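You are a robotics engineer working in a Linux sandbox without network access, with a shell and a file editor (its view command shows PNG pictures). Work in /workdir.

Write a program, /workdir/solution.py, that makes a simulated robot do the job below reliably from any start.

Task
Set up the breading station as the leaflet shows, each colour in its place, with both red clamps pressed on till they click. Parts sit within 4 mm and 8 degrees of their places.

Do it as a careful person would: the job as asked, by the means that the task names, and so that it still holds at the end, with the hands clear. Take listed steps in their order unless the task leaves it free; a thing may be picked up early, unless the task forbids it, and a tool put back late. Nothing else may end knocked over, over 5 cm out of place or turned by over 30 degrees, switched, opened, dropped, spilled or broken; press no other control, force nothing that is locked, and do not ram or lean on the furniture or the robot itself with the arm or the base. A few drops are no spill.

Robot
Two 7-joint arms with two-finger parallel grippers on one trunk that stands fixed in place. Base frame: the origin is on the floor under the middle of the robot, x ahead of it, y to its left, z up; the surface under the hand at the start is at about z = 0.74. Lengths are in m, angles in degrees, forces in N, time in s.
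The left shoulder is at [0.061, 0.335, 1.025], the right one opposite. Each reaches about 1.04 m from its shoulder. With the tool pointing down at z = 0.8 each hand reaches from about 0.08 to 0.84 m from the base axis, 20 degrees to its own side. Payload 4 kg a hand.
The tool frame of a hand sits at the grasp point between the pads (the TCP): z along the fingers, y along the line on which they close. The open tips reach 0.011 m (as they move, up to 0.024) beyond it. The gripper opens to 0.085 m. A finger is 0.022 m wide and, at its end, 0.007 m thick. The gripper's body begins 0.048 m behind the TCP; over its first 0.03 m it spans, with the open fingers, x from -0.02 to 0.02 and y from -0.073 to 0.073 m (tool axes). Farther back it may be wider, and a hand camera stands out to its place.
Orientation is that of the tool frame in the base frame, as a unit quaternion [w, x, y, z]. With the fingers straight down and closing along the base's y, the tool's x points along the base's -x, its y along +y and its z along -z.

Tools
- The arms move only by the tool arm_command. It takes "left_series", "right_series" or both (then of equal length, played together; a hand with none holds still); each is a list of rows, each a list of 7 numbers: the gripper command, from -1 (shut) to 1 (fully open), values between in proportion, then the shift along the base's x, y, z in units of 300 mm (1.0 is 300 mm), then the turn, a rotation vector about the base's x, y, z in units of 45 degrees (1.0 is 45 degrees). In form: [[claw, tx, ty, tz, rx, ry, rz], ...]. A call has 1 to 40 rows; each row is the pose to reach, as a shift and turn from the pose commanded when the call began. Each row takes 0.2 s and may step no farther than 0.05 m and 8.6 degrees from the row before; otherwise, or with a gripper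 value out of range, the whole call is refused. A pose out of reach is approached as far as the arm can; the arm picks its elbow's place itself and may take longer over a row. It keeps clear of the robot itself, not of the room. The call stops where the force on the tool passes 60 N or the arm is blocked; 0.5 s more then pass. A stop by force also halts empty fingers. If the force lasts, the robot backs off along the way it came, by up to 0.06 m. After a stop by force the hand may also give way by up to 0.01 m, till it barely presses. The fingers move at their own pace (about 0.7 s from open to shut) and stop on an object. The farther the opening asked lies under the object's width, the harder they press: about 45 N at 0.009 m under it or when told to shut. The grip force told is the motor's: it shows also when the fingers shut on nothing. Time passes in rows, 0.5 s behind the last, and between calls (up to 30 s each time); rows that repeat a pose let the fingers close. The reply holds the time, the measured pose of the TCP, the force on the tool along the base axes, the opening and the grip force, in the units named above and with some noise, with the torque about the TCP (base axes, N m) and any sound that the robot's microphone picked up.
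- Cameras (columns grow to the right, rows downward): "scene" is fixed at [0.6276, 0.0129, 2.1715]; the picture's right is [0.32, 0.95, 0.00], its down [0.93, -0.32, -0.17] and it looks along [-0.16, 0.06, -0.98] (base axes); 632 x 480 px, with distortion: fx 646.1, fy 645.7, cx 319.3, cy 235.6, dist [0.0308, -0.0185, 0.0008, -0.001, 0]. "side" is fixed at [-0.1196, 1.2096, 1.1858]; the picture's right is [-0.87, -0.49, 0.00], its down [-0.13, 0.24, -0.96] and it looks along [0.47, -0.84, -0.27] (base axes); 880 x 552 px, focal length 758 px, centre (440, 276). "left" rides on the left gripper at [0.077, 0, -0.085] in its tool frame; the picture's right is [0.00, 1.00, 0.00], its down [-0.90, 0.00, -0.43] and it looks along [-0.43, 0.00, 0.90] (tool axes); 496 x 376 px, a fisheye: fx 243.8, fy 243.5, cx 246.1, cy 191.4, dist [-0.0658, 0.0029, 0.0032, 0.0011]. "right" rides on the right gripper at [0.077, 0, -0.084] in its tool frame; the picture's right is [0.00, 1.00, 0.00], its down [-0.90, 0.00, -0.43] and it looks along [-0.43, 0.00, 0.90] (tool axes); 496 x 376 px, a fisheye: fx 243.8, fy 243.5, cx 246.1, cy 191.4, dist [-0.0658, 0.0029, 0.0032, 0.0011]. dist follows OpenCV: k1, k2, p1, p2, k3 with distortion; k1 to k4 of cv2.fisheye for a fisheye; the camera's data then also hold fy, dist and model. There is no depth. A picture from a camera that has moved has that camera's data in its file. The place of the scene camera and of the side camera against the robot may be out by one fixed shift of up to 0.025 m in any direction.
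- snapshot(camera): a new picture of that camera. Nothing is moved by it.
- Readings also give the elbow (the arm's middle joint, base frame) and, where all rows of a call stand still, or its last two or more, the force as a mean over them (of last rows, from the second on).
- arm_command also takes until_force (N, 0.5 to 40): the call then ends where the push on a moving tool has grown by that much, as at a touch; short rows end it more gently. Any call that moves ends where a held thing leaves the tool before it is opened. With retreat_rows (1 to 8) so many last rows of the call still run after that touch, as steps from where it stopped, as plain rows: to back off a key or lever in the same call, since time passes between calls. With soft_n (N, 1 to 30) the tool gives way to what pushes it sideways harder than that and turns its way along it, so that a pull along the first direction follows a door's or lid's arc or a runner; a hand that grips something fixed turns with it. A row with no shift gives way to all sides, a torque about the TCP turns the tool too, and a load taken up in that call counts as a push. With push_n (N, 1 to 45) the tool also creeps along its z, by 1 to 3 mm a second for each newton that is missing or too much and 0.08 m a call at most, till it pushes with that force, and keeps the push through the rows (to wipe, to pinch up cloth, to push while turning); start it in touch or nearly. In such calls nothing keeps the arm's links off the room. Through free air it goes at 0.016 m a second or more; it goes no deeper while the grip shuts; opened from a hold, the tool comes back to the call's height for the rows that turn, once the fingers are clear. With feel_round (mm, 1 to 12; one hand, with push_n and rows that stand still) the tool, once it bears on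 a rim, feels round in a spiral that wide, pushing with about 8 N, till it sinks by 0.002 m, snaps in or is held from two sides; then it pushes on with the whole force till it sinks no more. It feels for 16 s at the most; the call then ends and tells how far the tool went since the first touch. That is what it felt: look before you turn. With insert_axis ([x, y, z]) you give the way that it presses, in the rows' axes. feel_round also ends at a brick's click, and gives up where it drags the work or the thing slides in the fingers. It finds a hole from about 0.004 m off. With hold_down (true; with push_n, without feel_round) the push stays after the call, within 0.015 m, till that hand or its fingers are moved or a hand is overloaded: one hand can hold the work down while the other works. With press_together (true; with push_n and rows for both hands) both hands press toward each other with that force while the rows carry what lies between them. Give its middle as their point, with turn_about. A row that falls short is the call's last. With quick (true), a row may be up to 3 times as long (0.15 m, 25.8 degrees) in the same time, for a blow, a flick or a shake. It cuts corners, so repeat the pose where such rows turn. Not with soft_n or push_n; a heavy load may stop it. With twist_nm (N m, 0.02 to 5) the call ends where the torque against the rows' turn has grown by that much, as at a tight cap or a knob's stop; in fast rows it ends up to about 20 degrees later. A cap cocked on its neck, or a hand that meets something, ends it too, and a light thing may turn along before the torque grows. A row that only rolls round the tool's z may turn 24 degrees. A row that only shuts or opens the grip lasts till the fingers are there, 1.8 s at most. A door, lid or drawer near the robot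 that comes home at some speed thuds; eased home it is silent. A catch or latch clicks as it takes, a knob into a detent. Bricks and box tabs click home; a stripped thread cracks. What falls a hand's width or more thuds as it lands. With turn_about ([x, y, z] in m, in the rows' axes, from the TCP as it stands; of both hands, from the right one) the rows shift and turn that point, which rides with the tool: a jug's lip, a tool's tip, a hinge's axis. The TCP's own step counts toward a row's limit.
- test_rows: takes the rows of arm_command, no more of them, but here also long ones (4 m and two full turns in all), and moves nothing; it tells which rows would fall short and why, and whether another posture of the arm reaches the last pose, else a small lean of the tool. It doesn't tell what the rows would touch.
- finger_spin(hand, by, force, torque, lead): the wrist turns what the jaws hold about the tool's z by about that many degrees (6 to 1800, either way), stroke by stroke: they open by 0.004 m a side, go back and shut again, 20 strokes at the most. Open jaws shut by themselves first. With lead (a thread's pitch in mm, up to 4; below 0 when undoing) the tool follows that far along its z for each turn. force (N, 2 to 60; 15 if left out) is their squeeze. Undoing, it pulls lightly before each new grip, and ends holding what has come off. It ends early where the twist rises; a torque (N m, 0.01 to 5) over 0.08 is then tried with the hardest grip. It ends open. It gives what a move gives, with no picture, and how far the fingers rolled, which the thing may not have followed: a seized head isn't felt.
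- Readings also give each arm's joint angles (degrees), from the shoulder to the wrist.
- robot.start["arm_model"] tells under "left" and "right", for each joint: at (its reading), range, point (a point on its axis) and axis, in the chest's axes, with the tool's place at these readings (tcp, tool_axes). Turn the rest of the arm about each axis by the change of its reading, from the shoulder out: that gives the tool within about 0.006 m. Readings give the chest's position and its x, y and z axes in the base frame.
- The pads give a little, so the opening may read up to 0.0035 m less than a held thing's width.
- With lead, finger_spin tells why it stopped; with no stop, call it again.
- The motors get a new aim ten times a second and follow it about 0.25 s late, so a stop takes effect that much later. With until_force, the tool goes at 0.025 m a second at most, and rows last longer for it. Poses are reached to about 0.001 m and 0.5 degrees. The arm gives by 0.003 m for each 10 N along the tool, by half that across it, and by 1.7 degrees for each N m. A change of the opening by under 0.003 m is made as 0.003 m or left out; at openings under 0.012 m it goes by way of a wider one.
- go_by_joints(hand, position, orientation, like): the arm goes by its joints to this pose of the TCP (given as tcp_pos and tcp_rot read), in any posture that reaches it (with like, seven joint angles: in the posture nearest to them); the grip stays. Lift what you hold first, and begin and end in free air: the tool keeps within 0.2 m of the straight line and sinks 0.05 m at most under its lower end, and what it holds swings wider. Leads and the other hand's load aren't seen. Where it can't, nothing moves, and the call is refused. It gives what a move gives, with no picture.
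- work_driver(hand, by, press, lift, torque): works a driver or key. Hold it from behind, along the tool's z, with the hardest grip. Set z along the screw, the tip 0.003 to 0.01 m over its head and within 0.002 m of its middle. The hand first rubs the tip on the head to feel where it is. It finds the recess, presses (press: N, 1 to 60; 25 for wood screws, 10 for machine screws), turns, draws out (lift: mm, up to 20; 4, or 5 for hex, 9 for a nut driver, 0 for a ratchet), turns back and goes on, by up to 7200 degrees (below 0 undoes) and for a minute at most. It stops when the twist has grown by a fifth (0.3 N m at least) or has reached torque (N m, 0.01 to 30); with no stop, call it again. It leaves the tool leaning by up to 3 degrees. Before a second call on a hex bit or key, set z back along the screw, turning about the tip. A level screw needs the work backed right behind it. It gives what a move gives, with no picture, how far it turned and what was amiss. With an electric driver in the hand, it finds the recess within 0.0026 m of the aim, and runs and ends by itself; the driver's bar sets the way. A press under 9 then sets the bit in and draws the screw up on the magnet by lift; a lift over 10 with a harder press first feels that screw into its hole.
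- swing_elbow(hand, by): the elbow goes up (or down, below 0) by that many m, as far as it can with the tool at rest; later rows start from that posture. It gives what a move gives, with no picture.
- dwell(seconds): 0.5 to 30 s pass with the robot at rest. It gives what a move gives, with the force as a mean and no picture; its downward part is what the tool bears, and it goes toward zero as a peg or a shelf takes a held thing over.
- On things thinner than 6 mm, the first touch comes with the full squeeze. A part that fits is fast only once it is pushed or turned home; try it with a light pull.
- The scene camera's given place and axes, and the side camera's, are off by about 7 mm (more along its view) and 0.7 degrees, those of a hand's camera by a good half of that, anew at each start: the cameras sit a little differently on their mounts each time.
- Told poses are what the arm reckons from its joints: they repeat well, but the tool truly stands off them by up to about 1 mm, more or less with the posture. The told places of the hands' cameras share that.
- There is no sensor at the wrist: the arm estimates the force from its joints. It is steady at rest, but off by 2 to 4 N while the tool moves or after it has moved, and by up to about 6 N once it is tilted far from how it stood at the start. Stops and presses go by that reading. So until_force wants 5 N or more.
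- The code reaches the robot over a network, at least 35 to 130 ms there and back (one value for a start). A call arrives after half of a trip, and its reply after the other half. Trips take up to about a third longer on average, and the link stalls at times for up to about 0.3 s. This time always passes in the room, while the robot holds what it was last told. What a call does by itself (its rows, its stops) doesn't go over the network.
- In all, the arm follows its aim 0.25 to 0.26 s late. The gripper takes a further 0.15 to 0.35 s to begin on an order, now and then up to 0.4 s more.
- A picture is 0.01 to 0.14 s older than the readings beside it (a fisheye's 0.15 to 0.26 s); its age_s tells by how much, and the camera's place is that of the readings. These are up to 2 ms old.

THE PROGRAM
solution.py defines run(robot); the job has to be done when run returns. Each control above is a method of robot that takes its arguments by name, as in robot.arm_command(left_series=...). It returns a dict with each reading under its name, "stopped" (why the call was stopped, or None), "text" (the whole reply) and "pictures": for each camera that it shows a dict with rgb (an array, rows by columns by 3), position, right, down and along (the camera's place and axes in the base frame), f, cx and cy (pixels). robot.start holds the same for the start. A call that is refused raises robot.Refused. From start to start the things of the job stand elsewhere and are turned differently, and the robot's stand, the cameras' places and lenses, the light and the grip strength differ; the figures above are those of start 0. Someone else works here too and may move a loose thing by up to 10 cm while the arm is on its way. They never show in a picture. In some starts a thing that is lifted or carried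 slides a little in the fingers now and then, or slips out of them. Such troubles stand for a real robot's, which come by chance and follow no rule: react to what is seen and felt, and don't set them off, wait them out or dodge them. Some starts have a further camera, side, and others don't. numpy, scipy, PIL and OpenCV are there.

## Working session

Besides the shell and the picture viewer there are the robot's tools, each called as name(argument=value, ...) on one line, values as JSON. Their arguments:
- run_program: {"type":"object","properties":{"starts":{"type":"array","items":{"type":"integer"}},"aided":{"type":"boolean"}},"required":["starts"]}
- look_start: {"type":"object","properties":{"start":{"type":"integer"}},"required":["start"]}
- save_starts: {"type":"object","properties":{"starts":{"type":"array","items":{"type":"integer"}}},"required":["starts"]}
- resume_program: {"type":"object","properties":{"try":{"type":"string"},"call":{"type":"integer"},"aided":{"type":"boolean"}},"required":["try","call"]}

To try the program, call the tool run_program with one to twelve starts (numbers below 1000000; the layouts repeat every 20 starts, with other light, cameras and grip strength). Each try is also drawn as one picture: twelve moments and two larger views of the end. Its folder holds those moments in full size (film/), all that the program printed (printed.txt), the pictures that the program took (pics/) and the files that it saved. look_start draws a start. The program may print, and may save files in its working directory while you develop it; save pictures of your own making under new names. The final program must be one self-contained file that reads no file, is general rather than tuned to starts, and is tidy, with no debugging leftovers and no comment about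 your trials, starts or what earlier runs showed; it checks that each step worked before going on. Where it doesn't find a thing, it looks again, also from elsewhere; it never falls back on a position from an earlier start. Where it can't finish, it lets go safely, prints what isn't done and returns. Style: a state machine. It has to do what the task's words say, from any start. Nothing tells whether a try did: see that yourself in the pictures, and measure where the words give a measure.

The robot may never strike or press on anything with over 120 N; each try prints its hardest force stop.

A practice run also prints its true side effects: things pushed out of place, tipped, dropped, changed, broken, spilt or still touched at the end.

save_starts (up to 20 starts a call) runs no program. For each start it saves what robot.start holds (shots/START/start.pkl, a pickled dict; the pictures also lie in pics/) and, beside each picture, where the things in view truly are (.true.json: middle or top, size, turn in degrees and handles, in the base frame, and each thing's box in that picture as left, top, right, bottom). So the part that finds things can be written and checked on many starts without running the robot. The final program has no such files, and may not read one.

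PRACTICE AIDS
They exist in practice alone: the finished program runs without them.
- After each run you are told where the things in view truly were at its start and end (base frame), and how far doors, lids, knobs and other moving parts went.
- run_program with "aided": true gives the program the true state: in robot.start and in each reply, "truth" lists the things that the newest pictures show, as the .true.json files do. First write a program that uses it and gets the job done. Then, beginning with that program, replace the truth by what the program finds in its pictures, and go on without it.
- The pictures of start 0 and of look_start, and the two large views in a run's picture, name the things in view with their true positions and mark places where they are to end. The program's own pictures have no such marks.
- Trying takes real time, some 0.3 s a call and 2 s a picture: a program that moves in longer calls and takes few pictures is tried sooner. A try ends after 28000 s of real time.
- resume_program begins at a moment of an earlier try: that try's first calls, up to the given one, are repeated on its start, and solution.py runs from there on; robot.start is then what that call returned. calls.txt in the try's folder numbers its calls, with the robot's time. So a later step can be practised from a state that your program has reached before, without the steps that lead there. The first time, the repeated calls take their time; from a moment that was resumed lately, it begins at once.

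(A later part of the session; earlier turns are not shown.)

```bash
cd /workdir; ls; wc -l src/*.py; cat build.sh; cat src/a_head.py
```

```text
build.sh
dev
pics
runs
shots
solution.py
src
start0
view
  127 src/a_head.py
  216 src/b_shapes.py
  338 src/c_vision.py
  144 src/d_hand.py
   92 src/e_parts.py
  195 src/f_bench.py
  311 src/g_job.py
   77 src/z_dev.py
 1500 total
#!/bin/bash
# ./build.sh [dev [extra.py]] 
cd /workdir
python - "$@" <<'P'
import glob,sys
parts=[open(f).read().strip('\n') for f in sorted(glob.glob('src/[a-y]_*.py'))]
if sys.argv[1:]: parts+=[open(f).read().strip('\n') for f in ['src/z_dev.py']+sys.argv[2:]]
open('solution.py','w').write('\n\n\n'.join(parts)+'\n')
compile(open('solution.py').read(),'solution.py','exec')
P
wc -l solution.py
"""Sets up the breading station as its leaflet shows.

The parts are found with the hand cameras by fitting their outlines, and a state machine takes
them to their places in the leaflet's order. Poses are 4 x 4 matrices in the robot's base frame,
in metres; angles are in degrees.
"""
import functools
import itertools
from dataclasses import dataclass
from enum import Enum, auto

import cv2
import numpy as np
from scipy.spatial.transform import Rotation

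MM = 0.001
X, Y, Z = np.eye(3)
TABLE = 0.74


# ------------------------------------------------------------------------------------- geometry

def shift(x=0.0, y=0.0, z=0.0):
    pose = np.eye(4)
    pose[:3, 3] = x, y, z
    return pose


def turn(axis, degrees):
    pose = np.eye(4)
    pose[:3, :3] = cv2.Rodrigues(np.radians(degrees) * np.asarray(axis, float))[0]
    return pose


def inverse(pose):
    result = np.eye(4)
    result[:3, :3] = pose[:3, :3].T
    result[:3, 3] = -pose[:3, :3].T @ pose[:3, 3]
    return result


def carry(pose, points):
    return np.asarray(points) @ pose[:3, :3].T + pose[:3, 3]


def unit(vectors):
    return vectors / (np.linalg.norm(vectors, axis=-1, keepdims=True) + 1e-12)


def wrap(degrees):
    return (degrees + 180) % 360 - 180


def turn_between(start, end):
    """The rotation vector from one pose to another, in degrees about the base axes."""
    return Rotation.from_matrix(end[:3, :3] @ start[:3, :3].T).as_rotvec(degrees=True)


def gap(one, other):
    """The distance and the angle between two poses."""
    return np.linalg.norm(one[:3, 3] - other[:3, 3]), np.linalg.norm(turn_between(one, other))


def lean(pose):
    """The angle between a pose's z and the vertical."""
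    return np.degrees(np.arccos(np.clip(pose[2, 2], -1, 1)))


def heading(pose):
    """The turn of a pose about the vertical, whatever its lean."""
    return np.degrees(np.arctan2(pose[1, 0] - pose[0, 1], pose[0, 0] + pose[1, 1]))


def ramp(values, zero, one):
    return np.clip((values - zero) / (one - zero), 0, 1)


class Boxes:
    """Boxes in space, each given as (pose of its middle, half sizes)."""

    def __init__(self, boxes):
        self.rot = np.array([pose[:3, :3] for pose, _ in boxes]).reshape(-1, 3, 3)
        self.middle = np.array([pose[:3, 3] for pose, _ in boxes]).reshape(-1, 3)
        self.half = np.array([half for _, half in boxes]).reshape(-1, 3)

    def distances(self, points):
        """How far each point is from the boxes, up to 0.03 m; below zero where it is inside one."""
        low, high = points.min(0), points.max(0)
        away = np.linalg.norm(np.clip(self.middle, low, high) - self.middle, axis=1)
        near = away - np.linalg.norm(self.half, axis=1) < 0.03
        out = abs((points - self.middle[near, None]) @ self.rot[near]) - self.half[near, None]
        distance = np.linalg.norm(np.maximum(out, 0), axis=2) + np.minimum(out.max(2), 0)
        return distance.min(0, initial=0.03)

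    def clearance(self, points):
        return self.distances(points).min()

    def hide(self, eye, points, slack=2 * MM, wholly=False):
        """Which points lie in or behind a box, seen from the eye; or only those wholly behind."""
        rays = points - eye
        length = np.linalg.norm(rays, axis=1)
        origin = (eye - self.middle)[:, None] @ self.rot
        pace = 1 / (rays / length[:, None] @ self.rot + 1e-12)
        one, other = (-self.half[:, None] - origin) * pace, (self.half[:, None] - origin) * pace
        enter, leave = np.minimum(one, other).max(2), np.maximum(one, other).min(2)
        return ((leave > np.maximum(enter, 0)) & ((leave if wholly else enter) < length - slack)).any(0)


def box(x, y, z):
    """A box from its ranges along the axes, in mm."""
    spans = np.array([x, y, z], float) * MM
    return shift(*spans.mean(1)), abs(spans[:, 1] - spans[:, 0]) / 2


def moved(pose, boxes, grow=0.0):
    return [(pose @ middle, half + grow) for middle, half in boxes]


def surface_points(boxes, step=9 * MM):
    points = []
    for middle, half in boxes:
        axes = [np.linspace(-h, h, int(np.ceil(2 * h / step)) + 1) for h in half]
        grid = np.stack(np.meshgrid(*axes), -1).reshape(-1, 3)
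        points.append(carry(middle, grid[(abs(grid) > half - 1e-6).any(1)]))
    return np.concatenate(points)
```

```bash
cd /workdir; cat src/b_shapes.py src/e_parts.py
```

```text
# ------------------------------------------------------------------------------ the parts' shapes

def oblong(half_x, half_y, step, corner=2.0, at=(0, 0)):
    """Points along a rectangle, its corners left out, with their outward directions."""
    xs, ys = (np.linspace(-h + corner, h - corner, int(2 * (h - corner) / step) + 2)
              if h > corner + 1 else [0] for h in (half_x, half_y))
    rows = [(x, s * half_y, 0, s) for s in (-1, 1) for x in xs]
    rows += [(s * half_x, y, s, 0) for s in (-1, 1) for y in ys]
    return np.array(rows, float) + (*at, 0, 0)


def circle(radius, count, at=(0, 0)):
    angle = np.arange(count) * 2 * np.pi / count
    out = np.c_[np.cos(angle), np.sin(angle)]
    return np.c_[out * radius + at, out]


def line(y, half_x, out, step):
    return np.array([(x, y, 0, out) for x in np.arange(-half_x, half_x + 1, step)], float)


class Shape:
    """What a thing looks like and how much room it takes. It is built up in mm.

    An edge sample has a place, a direction and the normals of the two faces that meet there.
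    It shows where it is an outline, and, if it is a crease, also where both faces are seen.
    """

    def __init__(self, solids, spin=180):
        self.solids = solids
        self.spin = spin          # the least turn about z after which it looks alike; 0 if round
        self.hiders = []          # those of its own solids that may cover its edges
        self.samples = []
        self.spots = []

    def edge(self, at, along, one, other, paint, crease=False, sense=0, fine=False):
        """sense is 1 where the inside is known to be the brighter side, -1 the darker."""
        self.samples.append((np.array(at) * MM, along, one, other, paint, crease, sense, fine))

    def rim(self, ring, z, paint, face=Z, inward=False, **kind):
        for x, y, *out in ring:
            side = np.array([*out, 0]) * (-1 if inward else 1)
            self.edge((x, y, z), np.cross(Z, side), face, side, paint, **kind)

    def band(self, ring, z, paint, above):
        """A change of colour round a body, with the paint above it or below."""
        for x, y, *out in ring:
            side, off = np.array([*out, 0]), Z * (-0.01 if above else 0.01)
            self.edge((x, y, z), np.cross(Z, side), side + off, side + off, paint, crease=True)

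    def round_wall(self, radius, heights, paint):
        for z, angle in itertools.product(heights, range(0, 360, 15)):
            one, out, other = (turn(Z, angle + a)[:3, 0] for a in (-7.5, 0, 7.5))
            self.edge(out * radius + Z * z, Z, one, other, paint)

    def corners(self, half_x, half_y, heights, paint):
        for z, sx, sy in itertools.product(heights, (-1, 1), (-1, 1)):
            self.edge((sx * half_x, sy * half_y, z), Z, sx * X, sy * Y, paint)

    def colour(self, xs, ys, zs, paint, weight=1.0):
        """Spots that look like the paint; with a weight below zero, spots that don't."""
        spots = list(itertools.product(xs, ys, zs))
        self.spots += [(np.array(spot) * MM, paint, weight / len(spots)) for spot in spots]

    def halo(self, ring, z, paint, weight=0.5):
        for x, y, *_ in ring:
            self.colour([x], [y], [z], paint, -weight / len(ring))

    def done(self):
        (self.at, self.along, self.one, self.other, self.paint, self.crease, self.sense,
         self.fine) = (np.array(column) for column in zip(*self.samples))
        self.points = surface_points(self.solids)
        self.middle = (self.points.min(0) + self.points.max(0)) / 2
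        return self


BAYS = (-124, 0, 124)
BAY_Y, SLOT_Y, HOLE_Y = -37, 48, 87
POSTS, SHAKER_HOLES, SPOON_HOLES = (-62, 62), (-150, -75, 0), (85, 155)
FLOOR, DECK, SLOT_RAIL, HOLE_RAIL, SHOULDER, PIN = 20, 30, 40, 44, 60, 73


def base_shape():
    """x runs to the right as the leaflet draws the base, y toward the row of holes."""
    posts = [box((x - 7, x + 7), (BAY_Y - 7, BAY_Y + 7), (DECK, SHOULDER)) for x in POSTS]
    posts += [box((x - 4, x + 4), (BAY_Y - 4, BAY_Y + 4), (SHOULDER, PIN)) for x in POSTS]
    rails = [box((-190, 190), (37.5, 59), (0, SLOT_RAIL - 0.5)),
             box((-190, 190), (59.5, 112), (0, HOLE_RAIL - 0.5))]
    shape = Shape([box((-190, 190), (-112, 37), (0, DECK))] + rails + posts, spin=360)
    shape.hiders = rails + posts
    opening = dict(paint="any", inward=True, crease=True, sense=1)
    for x in BAYS:
        shape.rim(oblong(49.15, 61.7, 9, 4, (x, BAY_Y)), DECK, **opening)
        shape.rim(oblong(40.9, 3.1, 6, 3, (x, SLOT_Y)), SLOT_RAIL + 0.2, **opening)
    for x in SHAKER_HOLES:
        shape.rim(circle(19.9, 24, (x, HOLE_Y)), HOLE_RAIL + 0.2, **opening)
    for x in SPOON_HOLES:
        shape.rim(circle(6.9, 14, (x, HOLE_Y)), HOLE_RAIL + 0.2, **opening)
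    outline = oblong(190.2, 112.6, 12, 4)
    shape.rim(outline[outline[:, 1] < 25], DECK, "walnut", crease=True)
    shape.rim(outline[outline[:, 1] > 62], HOLE_RAIL + 0.2, "walnut", crease=True)
    shape.rim(line(37, 180, -1, 15), SLOT_RAIL + 0.2, "any", crease=True, sense=1, fine=True)
    for x in POSTS:
        shape.rim(circle(7.4, 12, (x, BAY_Y)), SHOULDER - 0.6, "any", crease=True, sense=1)
    shape.colour(range(-170, 171, 68), (-95, -20, 65), [DECK], "walnut")
    shape.halo(oblong(205, 128, 90), DECK, "walnut")
    return shape.done()


def pan_shape(paint):
    walls = [box((s * 46, s * 50), (-62, 62), (0, 40)) for s in (-1, 1)]
    walls += [box((-50, 50), (s * 58.5, s * 62.5), (0, 40)) for s in (-1, 1)]
    shape = Shape(walls + [box((-46, 46), (-58, 58), (0, 4))])
    shape.rim(oblong(50, 62.6, 7, 11), 39.8, paint, crease=True)
    shape.rim(oblong(47.3, 59.9, 7, 11), 39.8, "any", inward=True, crease=True, sense=1, fine=True)
    shape.rim(oblong(46.6, 59.5, 12, 14), 6, paint, face=-Z, fine=True)
    shape.colour((-38, 0, 38), (-50, -17, 17, 50), [30], paint)
    shape.halo(oblong(57, 70, 35), 40, paint)
    return shape.done()


def grid_shape():
    knob = box((-7, 7), (-7, 7), (9, 46))
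    shape = Shape([box((-40, 40), (-52, 52), (0, 9.5)), knob])
    shape.hiders = [knob]
    shape.rim(oblong(39.6, 51.8, 5, 3), 9.5, "light", crease=True)
    for x, y in itertools.product(range(-32, 33, 8), range(-44, 45, 8)):
        if abs(x) == 32 or abs(y) == 44 or (x + y + 4) % 32 == 0 and np.hypot(x, y) > 20:
            shape.rim(circle(1.95, 4, (x, y)), 9.7, "any", inward=True, crease=True, sense=1,
                      fine=True)
    shape.rim(circle(6.5, 12), 45, "black", sense=-1)
    shape.round_wall(7, (14, 22, 30, 38), "black")
    shape.colour((-28, 0, 28), (-40, -20, 20, 40), [9], "dotted", 0.6)
    shape.colour([0], [0], (20, 32, 42), "black", 0.4)
    shape.halo(oblong(46, 58, 25), 9, "dotted")
    return shape.done()


def clamp_shape():
    shape = Shape([box((-20, 20), (-13, 13), (0, 19))])
    shape.rim(oblong(19.6, 12.9, 3.5, 3), 18.7, "red")
    shape.rim(oblong(19.4, 12.4, 3.5, 3), 0.2, "red", face=-Z)
    shape.corners(19.6, 12.6, (4, 9.5, 15), "red")
    shape.colour((-15, -5, 5, 15), (-8, 0, 8), (5, 14), "red")
    shape.halo(oblong(25, 18, 12), 14, "red")
    return shape.done()


def sign_shape(paint):
    shape = Shape([box((-40, 40), (-2.5, 2.5), (0, 82))])
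    ends = np.array([(s * 39.8, y, s, 0) for s in (-1, 1) for y in np.linspace(-1, 1, 6)])
    shape.rim(np.r_[line(-2.4, 36, -1, 6), line(2.4, 36, 1, 6), ends], 81.8, paint, crease=True)
    shape.rim(np.r_[line(-2.4, 36, -1, 9), line(2.4, 36, 1, 9), ends], 0.2, paint, face=-Z)
    shape.corners(39.8, 2.4, range(4, 81, 6), paint)
    shape.colour((-35, -12, 12, 35), [0], (25, 45, 80), paint)
    return shape.done()


def shaker_shape(paint):
    shape = Shape([box((-18, 18), (-18, 18), (0, 86))], spin=0)
    shape.rim(circle(18.2, 32), 85.2, paint)
    shape.rim(circle(18.5, 32), 0.8, "any", face=-Z, fine=True)
    shape.round_wall(18.3, (73, 77, 81), paint)
    shape.round_wall(19, (35, 42, 49, 56), paint)
    shape.round_wall(18.8, (6, 15, 24), "any")
    for z, radius, above in ((71.5, 18.2, True), (60, 19, False), (30.4, 19, True)):
        shape.band(circle(radius, 32), z, paint, above)
    shape.colour((-10, 10), (-10, 10), (74, 84), paint)
    shape.halo(circle(25, 10), 85, paint)
    return shape.done()


def spoon_shape(paint, radius, length):
    """It stands on its handle's end; the bowl opens toward -y."""
    bowl = length - radius
    shape = Shape([box((-6, 6), (-6, 6), (0, bowl - radius)),
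                   box((-radius, radius), (0, radius / 2), (bowl - radius, length)),
                   box((-0.8 * radius, 0.8 * radius), (0, radius),
                       (bowl - 0.8 * radius, bowl + 0.8 * radius))], spin=360)
    core = 0.68 * radius
    shape.hiders = [box((-core, core), (0, core), (bowl - core, bowl + core))]
    shape.bowl, shape.radius = bowl * MM, radius * MM
    shape.round_wall(6, range(4, 76, 5), paint)
    shape.rim(circle(5.7, 12), 0.5, paint, face=-Z)
    shape.rim(circle(5.7, 12), 77.5, paint)
    for angle in range(-70, 251, 10):
        out = turn(Y, -angle)[:3, 0]
        shape.edge(out * radius + Z * bowl, np.cross(Y, out), -Y, out, "any", crease=True)
    shape.dome = (Z * bowl * MM, radius * MM)
    shape.colour([0], [0], range(24, 76, 8), paint, 0.8)
    shape.colour((-0.4 * radius, 0.4 * radius), [0.4 * radius],
                 (bowl - 0.4 * radius, bowl + 0.4 * radius), "steel", 0.2)
    return shape.done()


def block_shape():
    """The wooden block in which the spoons stand at first."""
    shape = Shape([box((-44, 44), (-14, 14), (0, 20))])
    shape.rim(oblong(43.5, 14, 5, 3), 20, "any", crease=True)
    for x in (-27, 27):
        shape.rim(circle(7, 14, (x, 0)), 20, "any", inward=True, crease=True, sense=1)
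    shape.colour((-40, -12, 0, 12, 40), (-8, 8), [20], "beech")
    shape.halo(oblong(50, 20, 25), 20, "beech")
    return shape.done()




def tray_shape():
    rims = [box((s * 174, s * 180), (-115, 115), (0, 12)) for s in (-1, 1)]
    rims += [box((-180, 180), (s * 109, s * 115), (0, 12)) for s in (-1, 1)]
    shape = Shape(rims + [box((-180, 180), (-115, 115), (0, 4))])
    shape.rim(oblong(180, 115, 8, 16), 12, "steel", crease=True)
    shape.colour(range(-165, 166, 55), (-100, 0, 100), [4], "steel")
    shape.halo(oblong(192, 127, 60), 0, "steel", 1.0)
    return shape.done()
# ---------------------------------------------------------------- the parts, in the leaflet's order

@dataclass
class Grasp:
    pose: np.ndarray    # the tool in the part's frame
    width: float        # what the fingers span
    opening: float      # how far they open to reach it and to let it go
    cost: float


@dataclass(eq=False)
class Part:
    name: str
    step: int
    shape: Shape
    grasps: list
    seat: np.ndarray            # its place in the base's frame
    mouth: float                # how far above that place it enters its opening
    snaps: bool = False         # it has to be pressed till it clicks
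    rack: list = ()             # the room taken by what it stands in at first, in its own frame
    pose: np.ndarray = None     # where it is, as far as known
    merit: float = 0.0          # of the fit that found it there
    last: np.ndarray = None     # where it was before it got lost
    stand: list = ()            # its rack, where it was seen
    placed: bool = False
    setbacks: int = 0

    def lose(self):
        if self.pose is not None:
            self.last, self.pose, self.merit, self.placed = self.pose, None, 0.0, False


def spot(x, y, z):
    return shift(x * MM, y * MM, z * MM)


def pinches(frame, closings, tilts, width, beyond, play=18, cost=0.0):
    """Grasps at a frame, with sizes in mm. The fingers close along its y, turned by each of the
    closings; the tool tilts about that line, and the tips reach beyond the frame's origin."""
    back = shift(z=beyond * MM - finger_reach(width * MM))
    return [Grasp(frame @ turn(Z, closing) @ turn(Y, tilt) @ DOWN @ back, width * MM,
                  min((width + play) * MM, FULL_OPENING), cost + (tilt / 30) ** 2)
            for closing, tilt in itertools.product(closings, tilts)]


def clears_bowl(grasp, shape):
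    """Whether the fingers pass a spoon's bowl on their way to the handle."""
    bowl = [turn(Z, round_) @ turn(Y, up) @ (shape.radius, 0, 0, 1)
            for round_, up in itertools.product(range(0, 181, 15), range(-90, 91, 15))]
    bowl = np.array(bowl)[:, :3] + Z * shape.bowl
    fingers = finger_boxes(grasp.width) + finger_boxes(grasp.opening)
    return Boxes(moved(grasp.pose, fingers)).clearance(bowl) > 2.5 * MM


def station_parts():
    tilts, all_round = range(-40, 41, 10), range(0, 360, 15)
    pan_grasps = [grasp for side, wall in ((0, 60.7), (90, 48.2), (180, 60.7), (270, 48.2))
                  for grasp in pinches(turn(Z, side) @ spot(0, wall, 33) @ turn(X, -5), (0, 180),
                                       tilts, 2.6, 8)]
    grid_grasps = pinches(spot(0, 0, 33), all_round, tilts, 14, 10)
    clamp_grasps = [grasp for z, cost in ((12, 0), (16.5, 0.8))
                    for closings, width in (((90, 270), 40), ((0, 180), 26))
                    for grasp in pinches(spot(0, 0, z), closings, tilts, width, 6, 14, cost)]
    sign_grasps = [grasp for x in (0, -13, 13, -26, 26) for grasp in
                   pinches(spot(x, 0, 73), (0, 180), range(-50, 51, 10), 5, 10, cost=abs(x) / 60)]
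    shaker_grasps = pinches(spot(0, 0, 77), all_round, tilts, 36.6, 10, play=14)

    parts = []
    for x, paint in zip(BAYS, ("white", "blue", "yellow")):
        parts += [
            Part(f"{paint} pan", 2, pan_shape(paint), pan_grasps, spot(x, BAY_Y, FLOOR), 10 * MM),
            Part(f"grid for the {paint} pan", 3, GRID, grid_grasps, spot(x, BAY_Y, FLOOR + 4), 36 * MM),
            Part(f"{paint} sign", 5, sign_shape(paint), sign_grasps, spot(x, SLOT_Y, FLOOR), 20 * MM,
                 rack=[box((-45, 45), (-14, 14), (0, 19))])]
    for x, side in zip(POSTS, ("left", "right")):
        parts.append(Part(f"{side} clamp", 4, CLAMP, clamp_grasps, spot(x, BAY_Y, SHOULDER), 13 * MM,
                          snaps=True))
    for x, paint in zip(SHAKER_HOLES, ("blue", "black", "purple")):
        parts.append(Part(f"{paint} shaker", 6, shaker_shape(paint), shaker_grasps,
                          spot(x, HOLE_Y, FLOOR), 24 * MM))
    for x, (paint, *size) in zip(SPOON_HOLES, (("green", 13.5, 114), ("orange", 19.5, 126.5))):
        shape = spoon_shape(paint, *size)
        radius = shape.radius / MM
        grasps = pinches(spot(0, radius / 2, shape.bowl / MM), (0, 180), tilts, radius,
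                         radius - 2.5, play=16)
        parts.append(Part(f"{paint} spoon", 7, shape, grasps, spot(x, HOLE_Y, FLOOR), 24 * MM,
                          rack=[box((-17, 17), (-14, 14), (0, 19))]))
    return sorted(parts, key=lambda part: part.step)


BASE, GRID, CLAMP = base_shape(), grid_shape(), clamp_shape()
BLOCK, TRAY = block_shape(), tray_shape()
```

```bash
cd /workdir; cat src/g_job.py
```

```text
# ------------------------------------------------------------------------------ the state machine

class State(Enum):
    SURVEY = auto()
    CHOOSE = auto()
    SEARCH = auto()
    APPROACH = auto()
    GRASP = auto()
    CARRY = auto()
    FIND_BASE = auto()
    INSERT = auto()
    PRESS = auto()
    RELEASE = auto()
    INSPECT = auto()
    REVIEW = auto()
    FINISH = auto()


class Job:
    TOUCH = 8           # the force at which a careful move stops, in N
    SETBACKS = 9        # how many a part may have before the job is given up

    def __init__(self, robot):
        self.robot = robot
        self.hands = [Hand(robot, "left"), Hand(robot, "right")]
        self.bench = Bench()
        self.hand = None    # the hand at work; the other one is parked
        self.part = None
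        self.plan = None
        self.views = []     # of the part, on the way to it
        self.hold = None    # the held part's pose in the tool's frame
        self.base_losses = 0
        self.jams = 0       # how often the held part has missed its opening

    def run(self):
        state = State.SURVEY
        while state:
            state = getattr(self, state.name.lower())()

    def setback(self, why, then):
        print(f"{self.part.name}: {why}")
        self.part.setbacks += 1
        return then if self.part.setbacks < self.SETBACKS else State.FINISH

    # Moving and looking

    def travel(self, hand, target, land=True):
        """Goes over whatever is in between, no higher than that takes, and down to a pose."""
        points, held = hand_points(round(max(hand.asked, hand.opening), 3)), None
        if self.hold is not None:
            points, held = np.concatenate([points, carry(self.hold, self.part.shape.points)]), self.part
        obstacles, way = self.bench.obstacles(held, wary=True), hand.swing(target)
        ends = np.array([way[0][2, 3], target[2, 3]])
        for height in np.arange(min(ends.min(), 1.1), 1.12, 0.012):
            lifts = np.linspace(*np.maximum(height - ends, 0), len(way))
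            over = [hand.within_reach(shift(z=lift) @ pose) for lift, pose in zip(lifts, way)]
            if all(obstacles.clearance(carry(pose, points)) > 0.02 for pose in over):
                break
        return hand.move(*over, *[target] * land)

    def use(self, hand):
        """Puts a hand to work, with the other one out of its way."""
        if hand is not self.hand:
            self.park(self.hands[hand is self.hands[0]])
            self.hand = hand

    def park(self, hand):
        pose = shift(0.3, 0.62 * hand.side, 1.05)
        roll = np.clip(hand.wrist_angles(hand.pose, hand.elbow - hand.shoulder)[1], -90, 90)
        self.travel(hand, pose @ turn(Z, hand.bearing(pose[:3, 3]) + 180 - roll) @ DOWN)

    def tour(self, stops):
        """Pictures from a row of viewpoints, each a point, the wrist's roll, a pitch and a distance."""
        views = []
        for stop in stops:
            pose = self.hand.within_reach(raised(self.hand.viewpoint(*stop), 0.91), 0.02)
            self.travel(self.hand, pose, land=False)
            views.append(self.hand.look())
        return views

    def glance(self, hover):
        """A picture from beside a hovering pose, to see what shows only edge-on from there."""
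        sides = [shift(z=0.03) @ hover @ shift(y=y) for y in (-0.06, 0.06)]
        side = min(sides, key=lambda pose: np.linalg.norm(self.hand.wrist(pose)))
        self.travel(self.hand, side, land=False)
        return self.hand.look()

    def scan(self, middle):
        corners = ((-1, -1, 100), (-1, 1, 40), (1, 1, -40), (1, -1, -100))
        views = self.tour([(np.array([middle[0] + 0.07 * x, middle[1] + 0.05 * y, TRAY_FLOOR + 0.03]), roll, 12, 0.27)
                           for x, y, roll in corners])
        self.bench.identify(views, middle, 0.28)

    def see_hold(self, view):
        """Finds how the part sits in the fingers, and tells whether it does."""
        part, hand = self.part, self.hand
        part.pose = hand.pose @ self.hold
        if hand.opening < self.plan.grasp.width / 2:
            return False
        pads = hand.pose @ shift(z=finger_reach(hand.opening) - 0.01)
        fit = fit_near(part.shape, part.pose, [view], (0.7, 0.7, 0.7, 1.5, 1.5, 1.5),
                       (5, 1, 5, 3, 7, 4), self.bench.solids(part), pads)
        if fit.support > 0.45:
            part.pose, self.hold = fit.pose, inverse(hand.pose) @ fit.pose
        return True

    def over_goal(self, height):
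        return shift(z=height) @ self.bench.base @ self.plan.goal @ inverse(self.hold)

    def let_go(self):
        hand = self.hand
        self.hold = None
        hand.grip(self.plan.grasp.opening)
        hand.move(hand.pose @ shift(z=-0.02), pace=7 * MM, settle=0)
        hand.move(hand.pose @ shift(z=0.02 - HOVER))

    def dropped(self):
        self.let_go()
        return self.setback("it is not in the fingers", State.SEARCH)

    # The states

    def survey(self):
        """Checks each hand's camera against the base, and finds the parts on that hand's side."""
        bench = self.bench
        stops = ((0, 130, -15, 0.3), (120, 110, 22, 0.19), (0, 60, 25, 0.24), (-120, 0, 20, 0.19),
                 (0, -30, -15, 0.3), (110, -70, 15, 0.21), (-110, -120, 22, 0.21), (0, -135, 0, 0.27))
        for hand in self.hands:
            if hand.calibrated:
                continue
            self.use(hand)
            if bench.base is None:
                return State.FIND_BASE
            hand.calibrated = bench.calibrate(self.tour(
                [(carry(bench.base, (x * MM, 0, DECK * MM)), *rest) for x, *rest in stops]))
            if not hand.calibrated:
                return State.FIND_BASE
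            self.scan((0.48, bench.base[1, 3] + 0.35 * hand.side))
        return State.CHOOSE

    def find_base(self):
        """Looks for the base from one viewpoint after another."""
        self.base_losses += 1
        middle = (0.5, 0.05) if self.bench.base is None else self.bench.base[:2, 3]
        for y, roll in ((0, 120), (0, 30), (-0.12, -30), (0.12, -110), (-0.25, 100), (0.25, 0)):
            point = np.array([middle[0], middle[1] + y, TABLE])
            view, = self.tour([(point, roll, 15, 0.36)])
            if self.base_losses < 7 and self.bench.find_base(view, point):
                return State.SURVEY if self.hold is None else State.CARRY
        print("The base was not found.")
        return State.FINISH

    def choose(self):
        """Picks the next part of the first step that is not complete."""
        waiting = [part for part in self.bench.parts if not part.placed]
        if not waiting:
            return State.REVIEW
        waiting = [part for part in waiting if part.step == waiting[0].step]
        for self.part in waiting:
            if self.part.pose is None:
                return State.SEARCH
        self.part, self.plan = self.bench.next_plan(waiting, self.hands, self.hand)
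        return State.APPROACH if self.plan else self.setback("no way to take it", State.SEARCH)

    def search(self):
        part = self.part
        part.lose()
        middle = part.last[:2, 3] if part.last is not None else (0.48, 0.4 if part.step in (2, 6) else -0.3)
        self.use(self.hands[int(middle[1] < 0)])
        self.scan(middle)
        if part.pose is None:
            part.setbacks += 2
            return self.setback("not found", State.CHOOSE)
        return State.CHOOSE

    def approach(self):
        """Brings the hand over the part, and makes sure that it is still there."""
        part, grasp, hand = self.part, self.plan.grasp, self.plan.hand
        self.use(hand)
        hand.asked = grasp.opening
        planned, back = part.pose, grasp.pose @ shift(z=-HOVER)
        self.views = [self.glance(part.pose @ back)]
        if not self.bench.track(part, self.views):
            return self.setback("not where it was", State.SEARCH)
        if not self.travel(hand, part.pose @ back):
            return self.setback("the hand did not get there", State.CHOOSE)
        self.views.append(hand.look())
        if not self.bench.track(part, self.views):
            return self.setback("not where it was", State.SEARCH)
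        distance, angle = gap(planned, part.pose)
        if distance > 5 * MM or angle > 8:
            return self.setback("it has moved", State.CHOOSE)
        return State.GRASP

    def grasp(self):
        """Goes down around the part, looks once more, shuts the fingers and lifts it a little."""
        part, grasp, hand = self.part, self.plan.grasp, self.hand
        take = part.pose @ grasp.pose
        hand.move(take @ shift(z=-0.035), settle=1)
        hand.move(take, pace=5 * MM, until_force=self.TOUCH)
        there = self.bench.track(part, self.views + [hand.look()])
        distance, angle = gap(hand.pose, part.pose @ grasp.pose)
        if not there or distance > 4 * MM or angle > 6:
            self.let_go()
            return self.setback("not between the fingers", State.SEARCH)
        if distance > 0.7 * MM or angle > 1:
            hand.move(part.pose @ grasp.pose, until_force=self.TOUCH)
        hand.grip(0.0)
        if abs(hand.opening - grasp.width) > min(5 * MM, grasp.width * 0.7):
            self.let_go()
            return self.setback("the fingers did not shut on it", State.SEARCH)
        self.hold, self.jams = inverse(hand.pose) @ part.pose, 0
        hand.move(shift(z=0.03) @ hand.pose, pace=6 * MM)
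        return State.CARRY if self.see_hold(hand.look()) else self.dropped()

    def carry(self):
        """Brings the part just over its opening, checking it and the base on the way."""
        part, hand = self.part, self.hand
        for height in (0.04, 0.006):
            target = self.over_goal(part.mouth + height)
            arrived = self.travel(hand, target) if height > 0.01 else hand.move(target, pace=12 * MM)
            view = hand.look()
            if not self.see_hold(view):
                return self.dropped()
            if not arrived:
                return self.setback("the hand did not get there", State.CARRY)
            if not self.bench.track_base([view]):
                return self.setback("the base is not where it was", State.FIND_BASE)
        return State.INSERT

    def insert(self):
        """Lowers the part into its opening, and makes sure of that before it is let go."""
        part, hand = self.part, self.hand
        hand.clicked = False
        hand.move(self.over_goal(part.mouth + 3 * MM), settle=1)
        hand.move(self.over_goal(0), pace=2.5 * MM, until_force=self.TOUCH)
        allowed = (6 if part.snaps else 3.5) * MM
        if hand.pose[2, 3] - self.over_goal(0)[2, 3] > allowed and (self.jams or part.step in (4, 6, 7)):
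            hand.feel_in(self.TOUCH, min(2 + self.jams, 4))
        if not self.see_hold(hand.look()):
            self.let_go()
            return State.INSPECT
        distance, angle = gap(part.pose, self.bench.base @ self.plan.goal)
        if distance < allowed and angle < 5:
            return State.PRESS if part.snaps else State.RELEASE
        return self.withdraw("it did not go in")

    def withdraw(self, why):
        self.jams += 1
        self.hand.move(raised(self.hand.pose, self.over_goal(self.part.mouth + 0.01)[2, 3]), pace=6 * MM)
        return self.setback(why, State.CARRY)

    def press(self):
        """Presses a clamp down, gently at first, till it clicks."""
        hand = self.hand
        for force in (20, 40):
            if not hand.clicked:
                hand.move(shift(z=-0.03) @ hand.pose, pace=1.5 * MM, settle=0, until_force=force)
                hand.ease()
        if not hand.clicked:
            hand.feel_in(45, 1)
        return State.RELEASE if hand.clicked else self.withdraw("it did not click")

    def release(self):
        self.part.pose = self.hand.pose @ self.hold
        self.let_go()
        return State.INSPECT

    def inspect(self):
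        """Checks from two sides that the part has come to rest in its place."""
        views = [self.hand.look()]
        views.append(self.glance(self.hand.pose))
        self.bench.track_base(views)
        return self.judge(self.plan.goal, views) or State.CHOOSE

    def judge(self, goal, views):
        """Notes whether the part is in its place; if not, gives the state that mends that."""
        part = self.part
        off = self.bench.misplacement(part, goal, views)
        part.placed = bool(off) and off[0] < 3.3 * MM and off[1] < 6.5
        if not off:
            return self.setback("not seen in its place", State.SEARCH)
        if not part.placed:
            return self.setback(f"{off[0] / MM:.1f} mm and {off[1]:.0f} degrees off", State.CHOOSE)

    def review(self):
        """Checks the whole station once more."""
        bench = self.bench
        stops = ((110, 40, 15, 0.26), (0, 100, 20, 0.26), (-110, 0, 15, 0.26), (0, -100, 20, 0.26))
        views = self.tour([(carry(bench.base, (x * MM, 0.02, 0.06)), *rest) for x, *rest in stops])
        bench.track_base(views)
        for self.part in bench.parts:
            turned = heading(inverse(bench.base @ self.part.seat) @ self.part.pose)
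            spin = self.part.shape.spin or 1
            state = self.judge(self.part.seat @ turn(Z, spin * round(turned / spin)), views)
            if state:
                return state
        return State.FINISH

    def finish(self):
        if self.hold is not None:
            self.hand.move(shift(z=-0.2) @ self.hand.pose, pace=5 * MM, until_force=self.TOUCH)
            self.let_go()
        for hand in self.hands:
            self.park(hand)
        left = [part.name for part in self.bench.parts if not part.placed]
        print("Not done: " + ", ".join(left) if left else "The breading station is set up.")


def run(robot):
    Job(robot).run()
```

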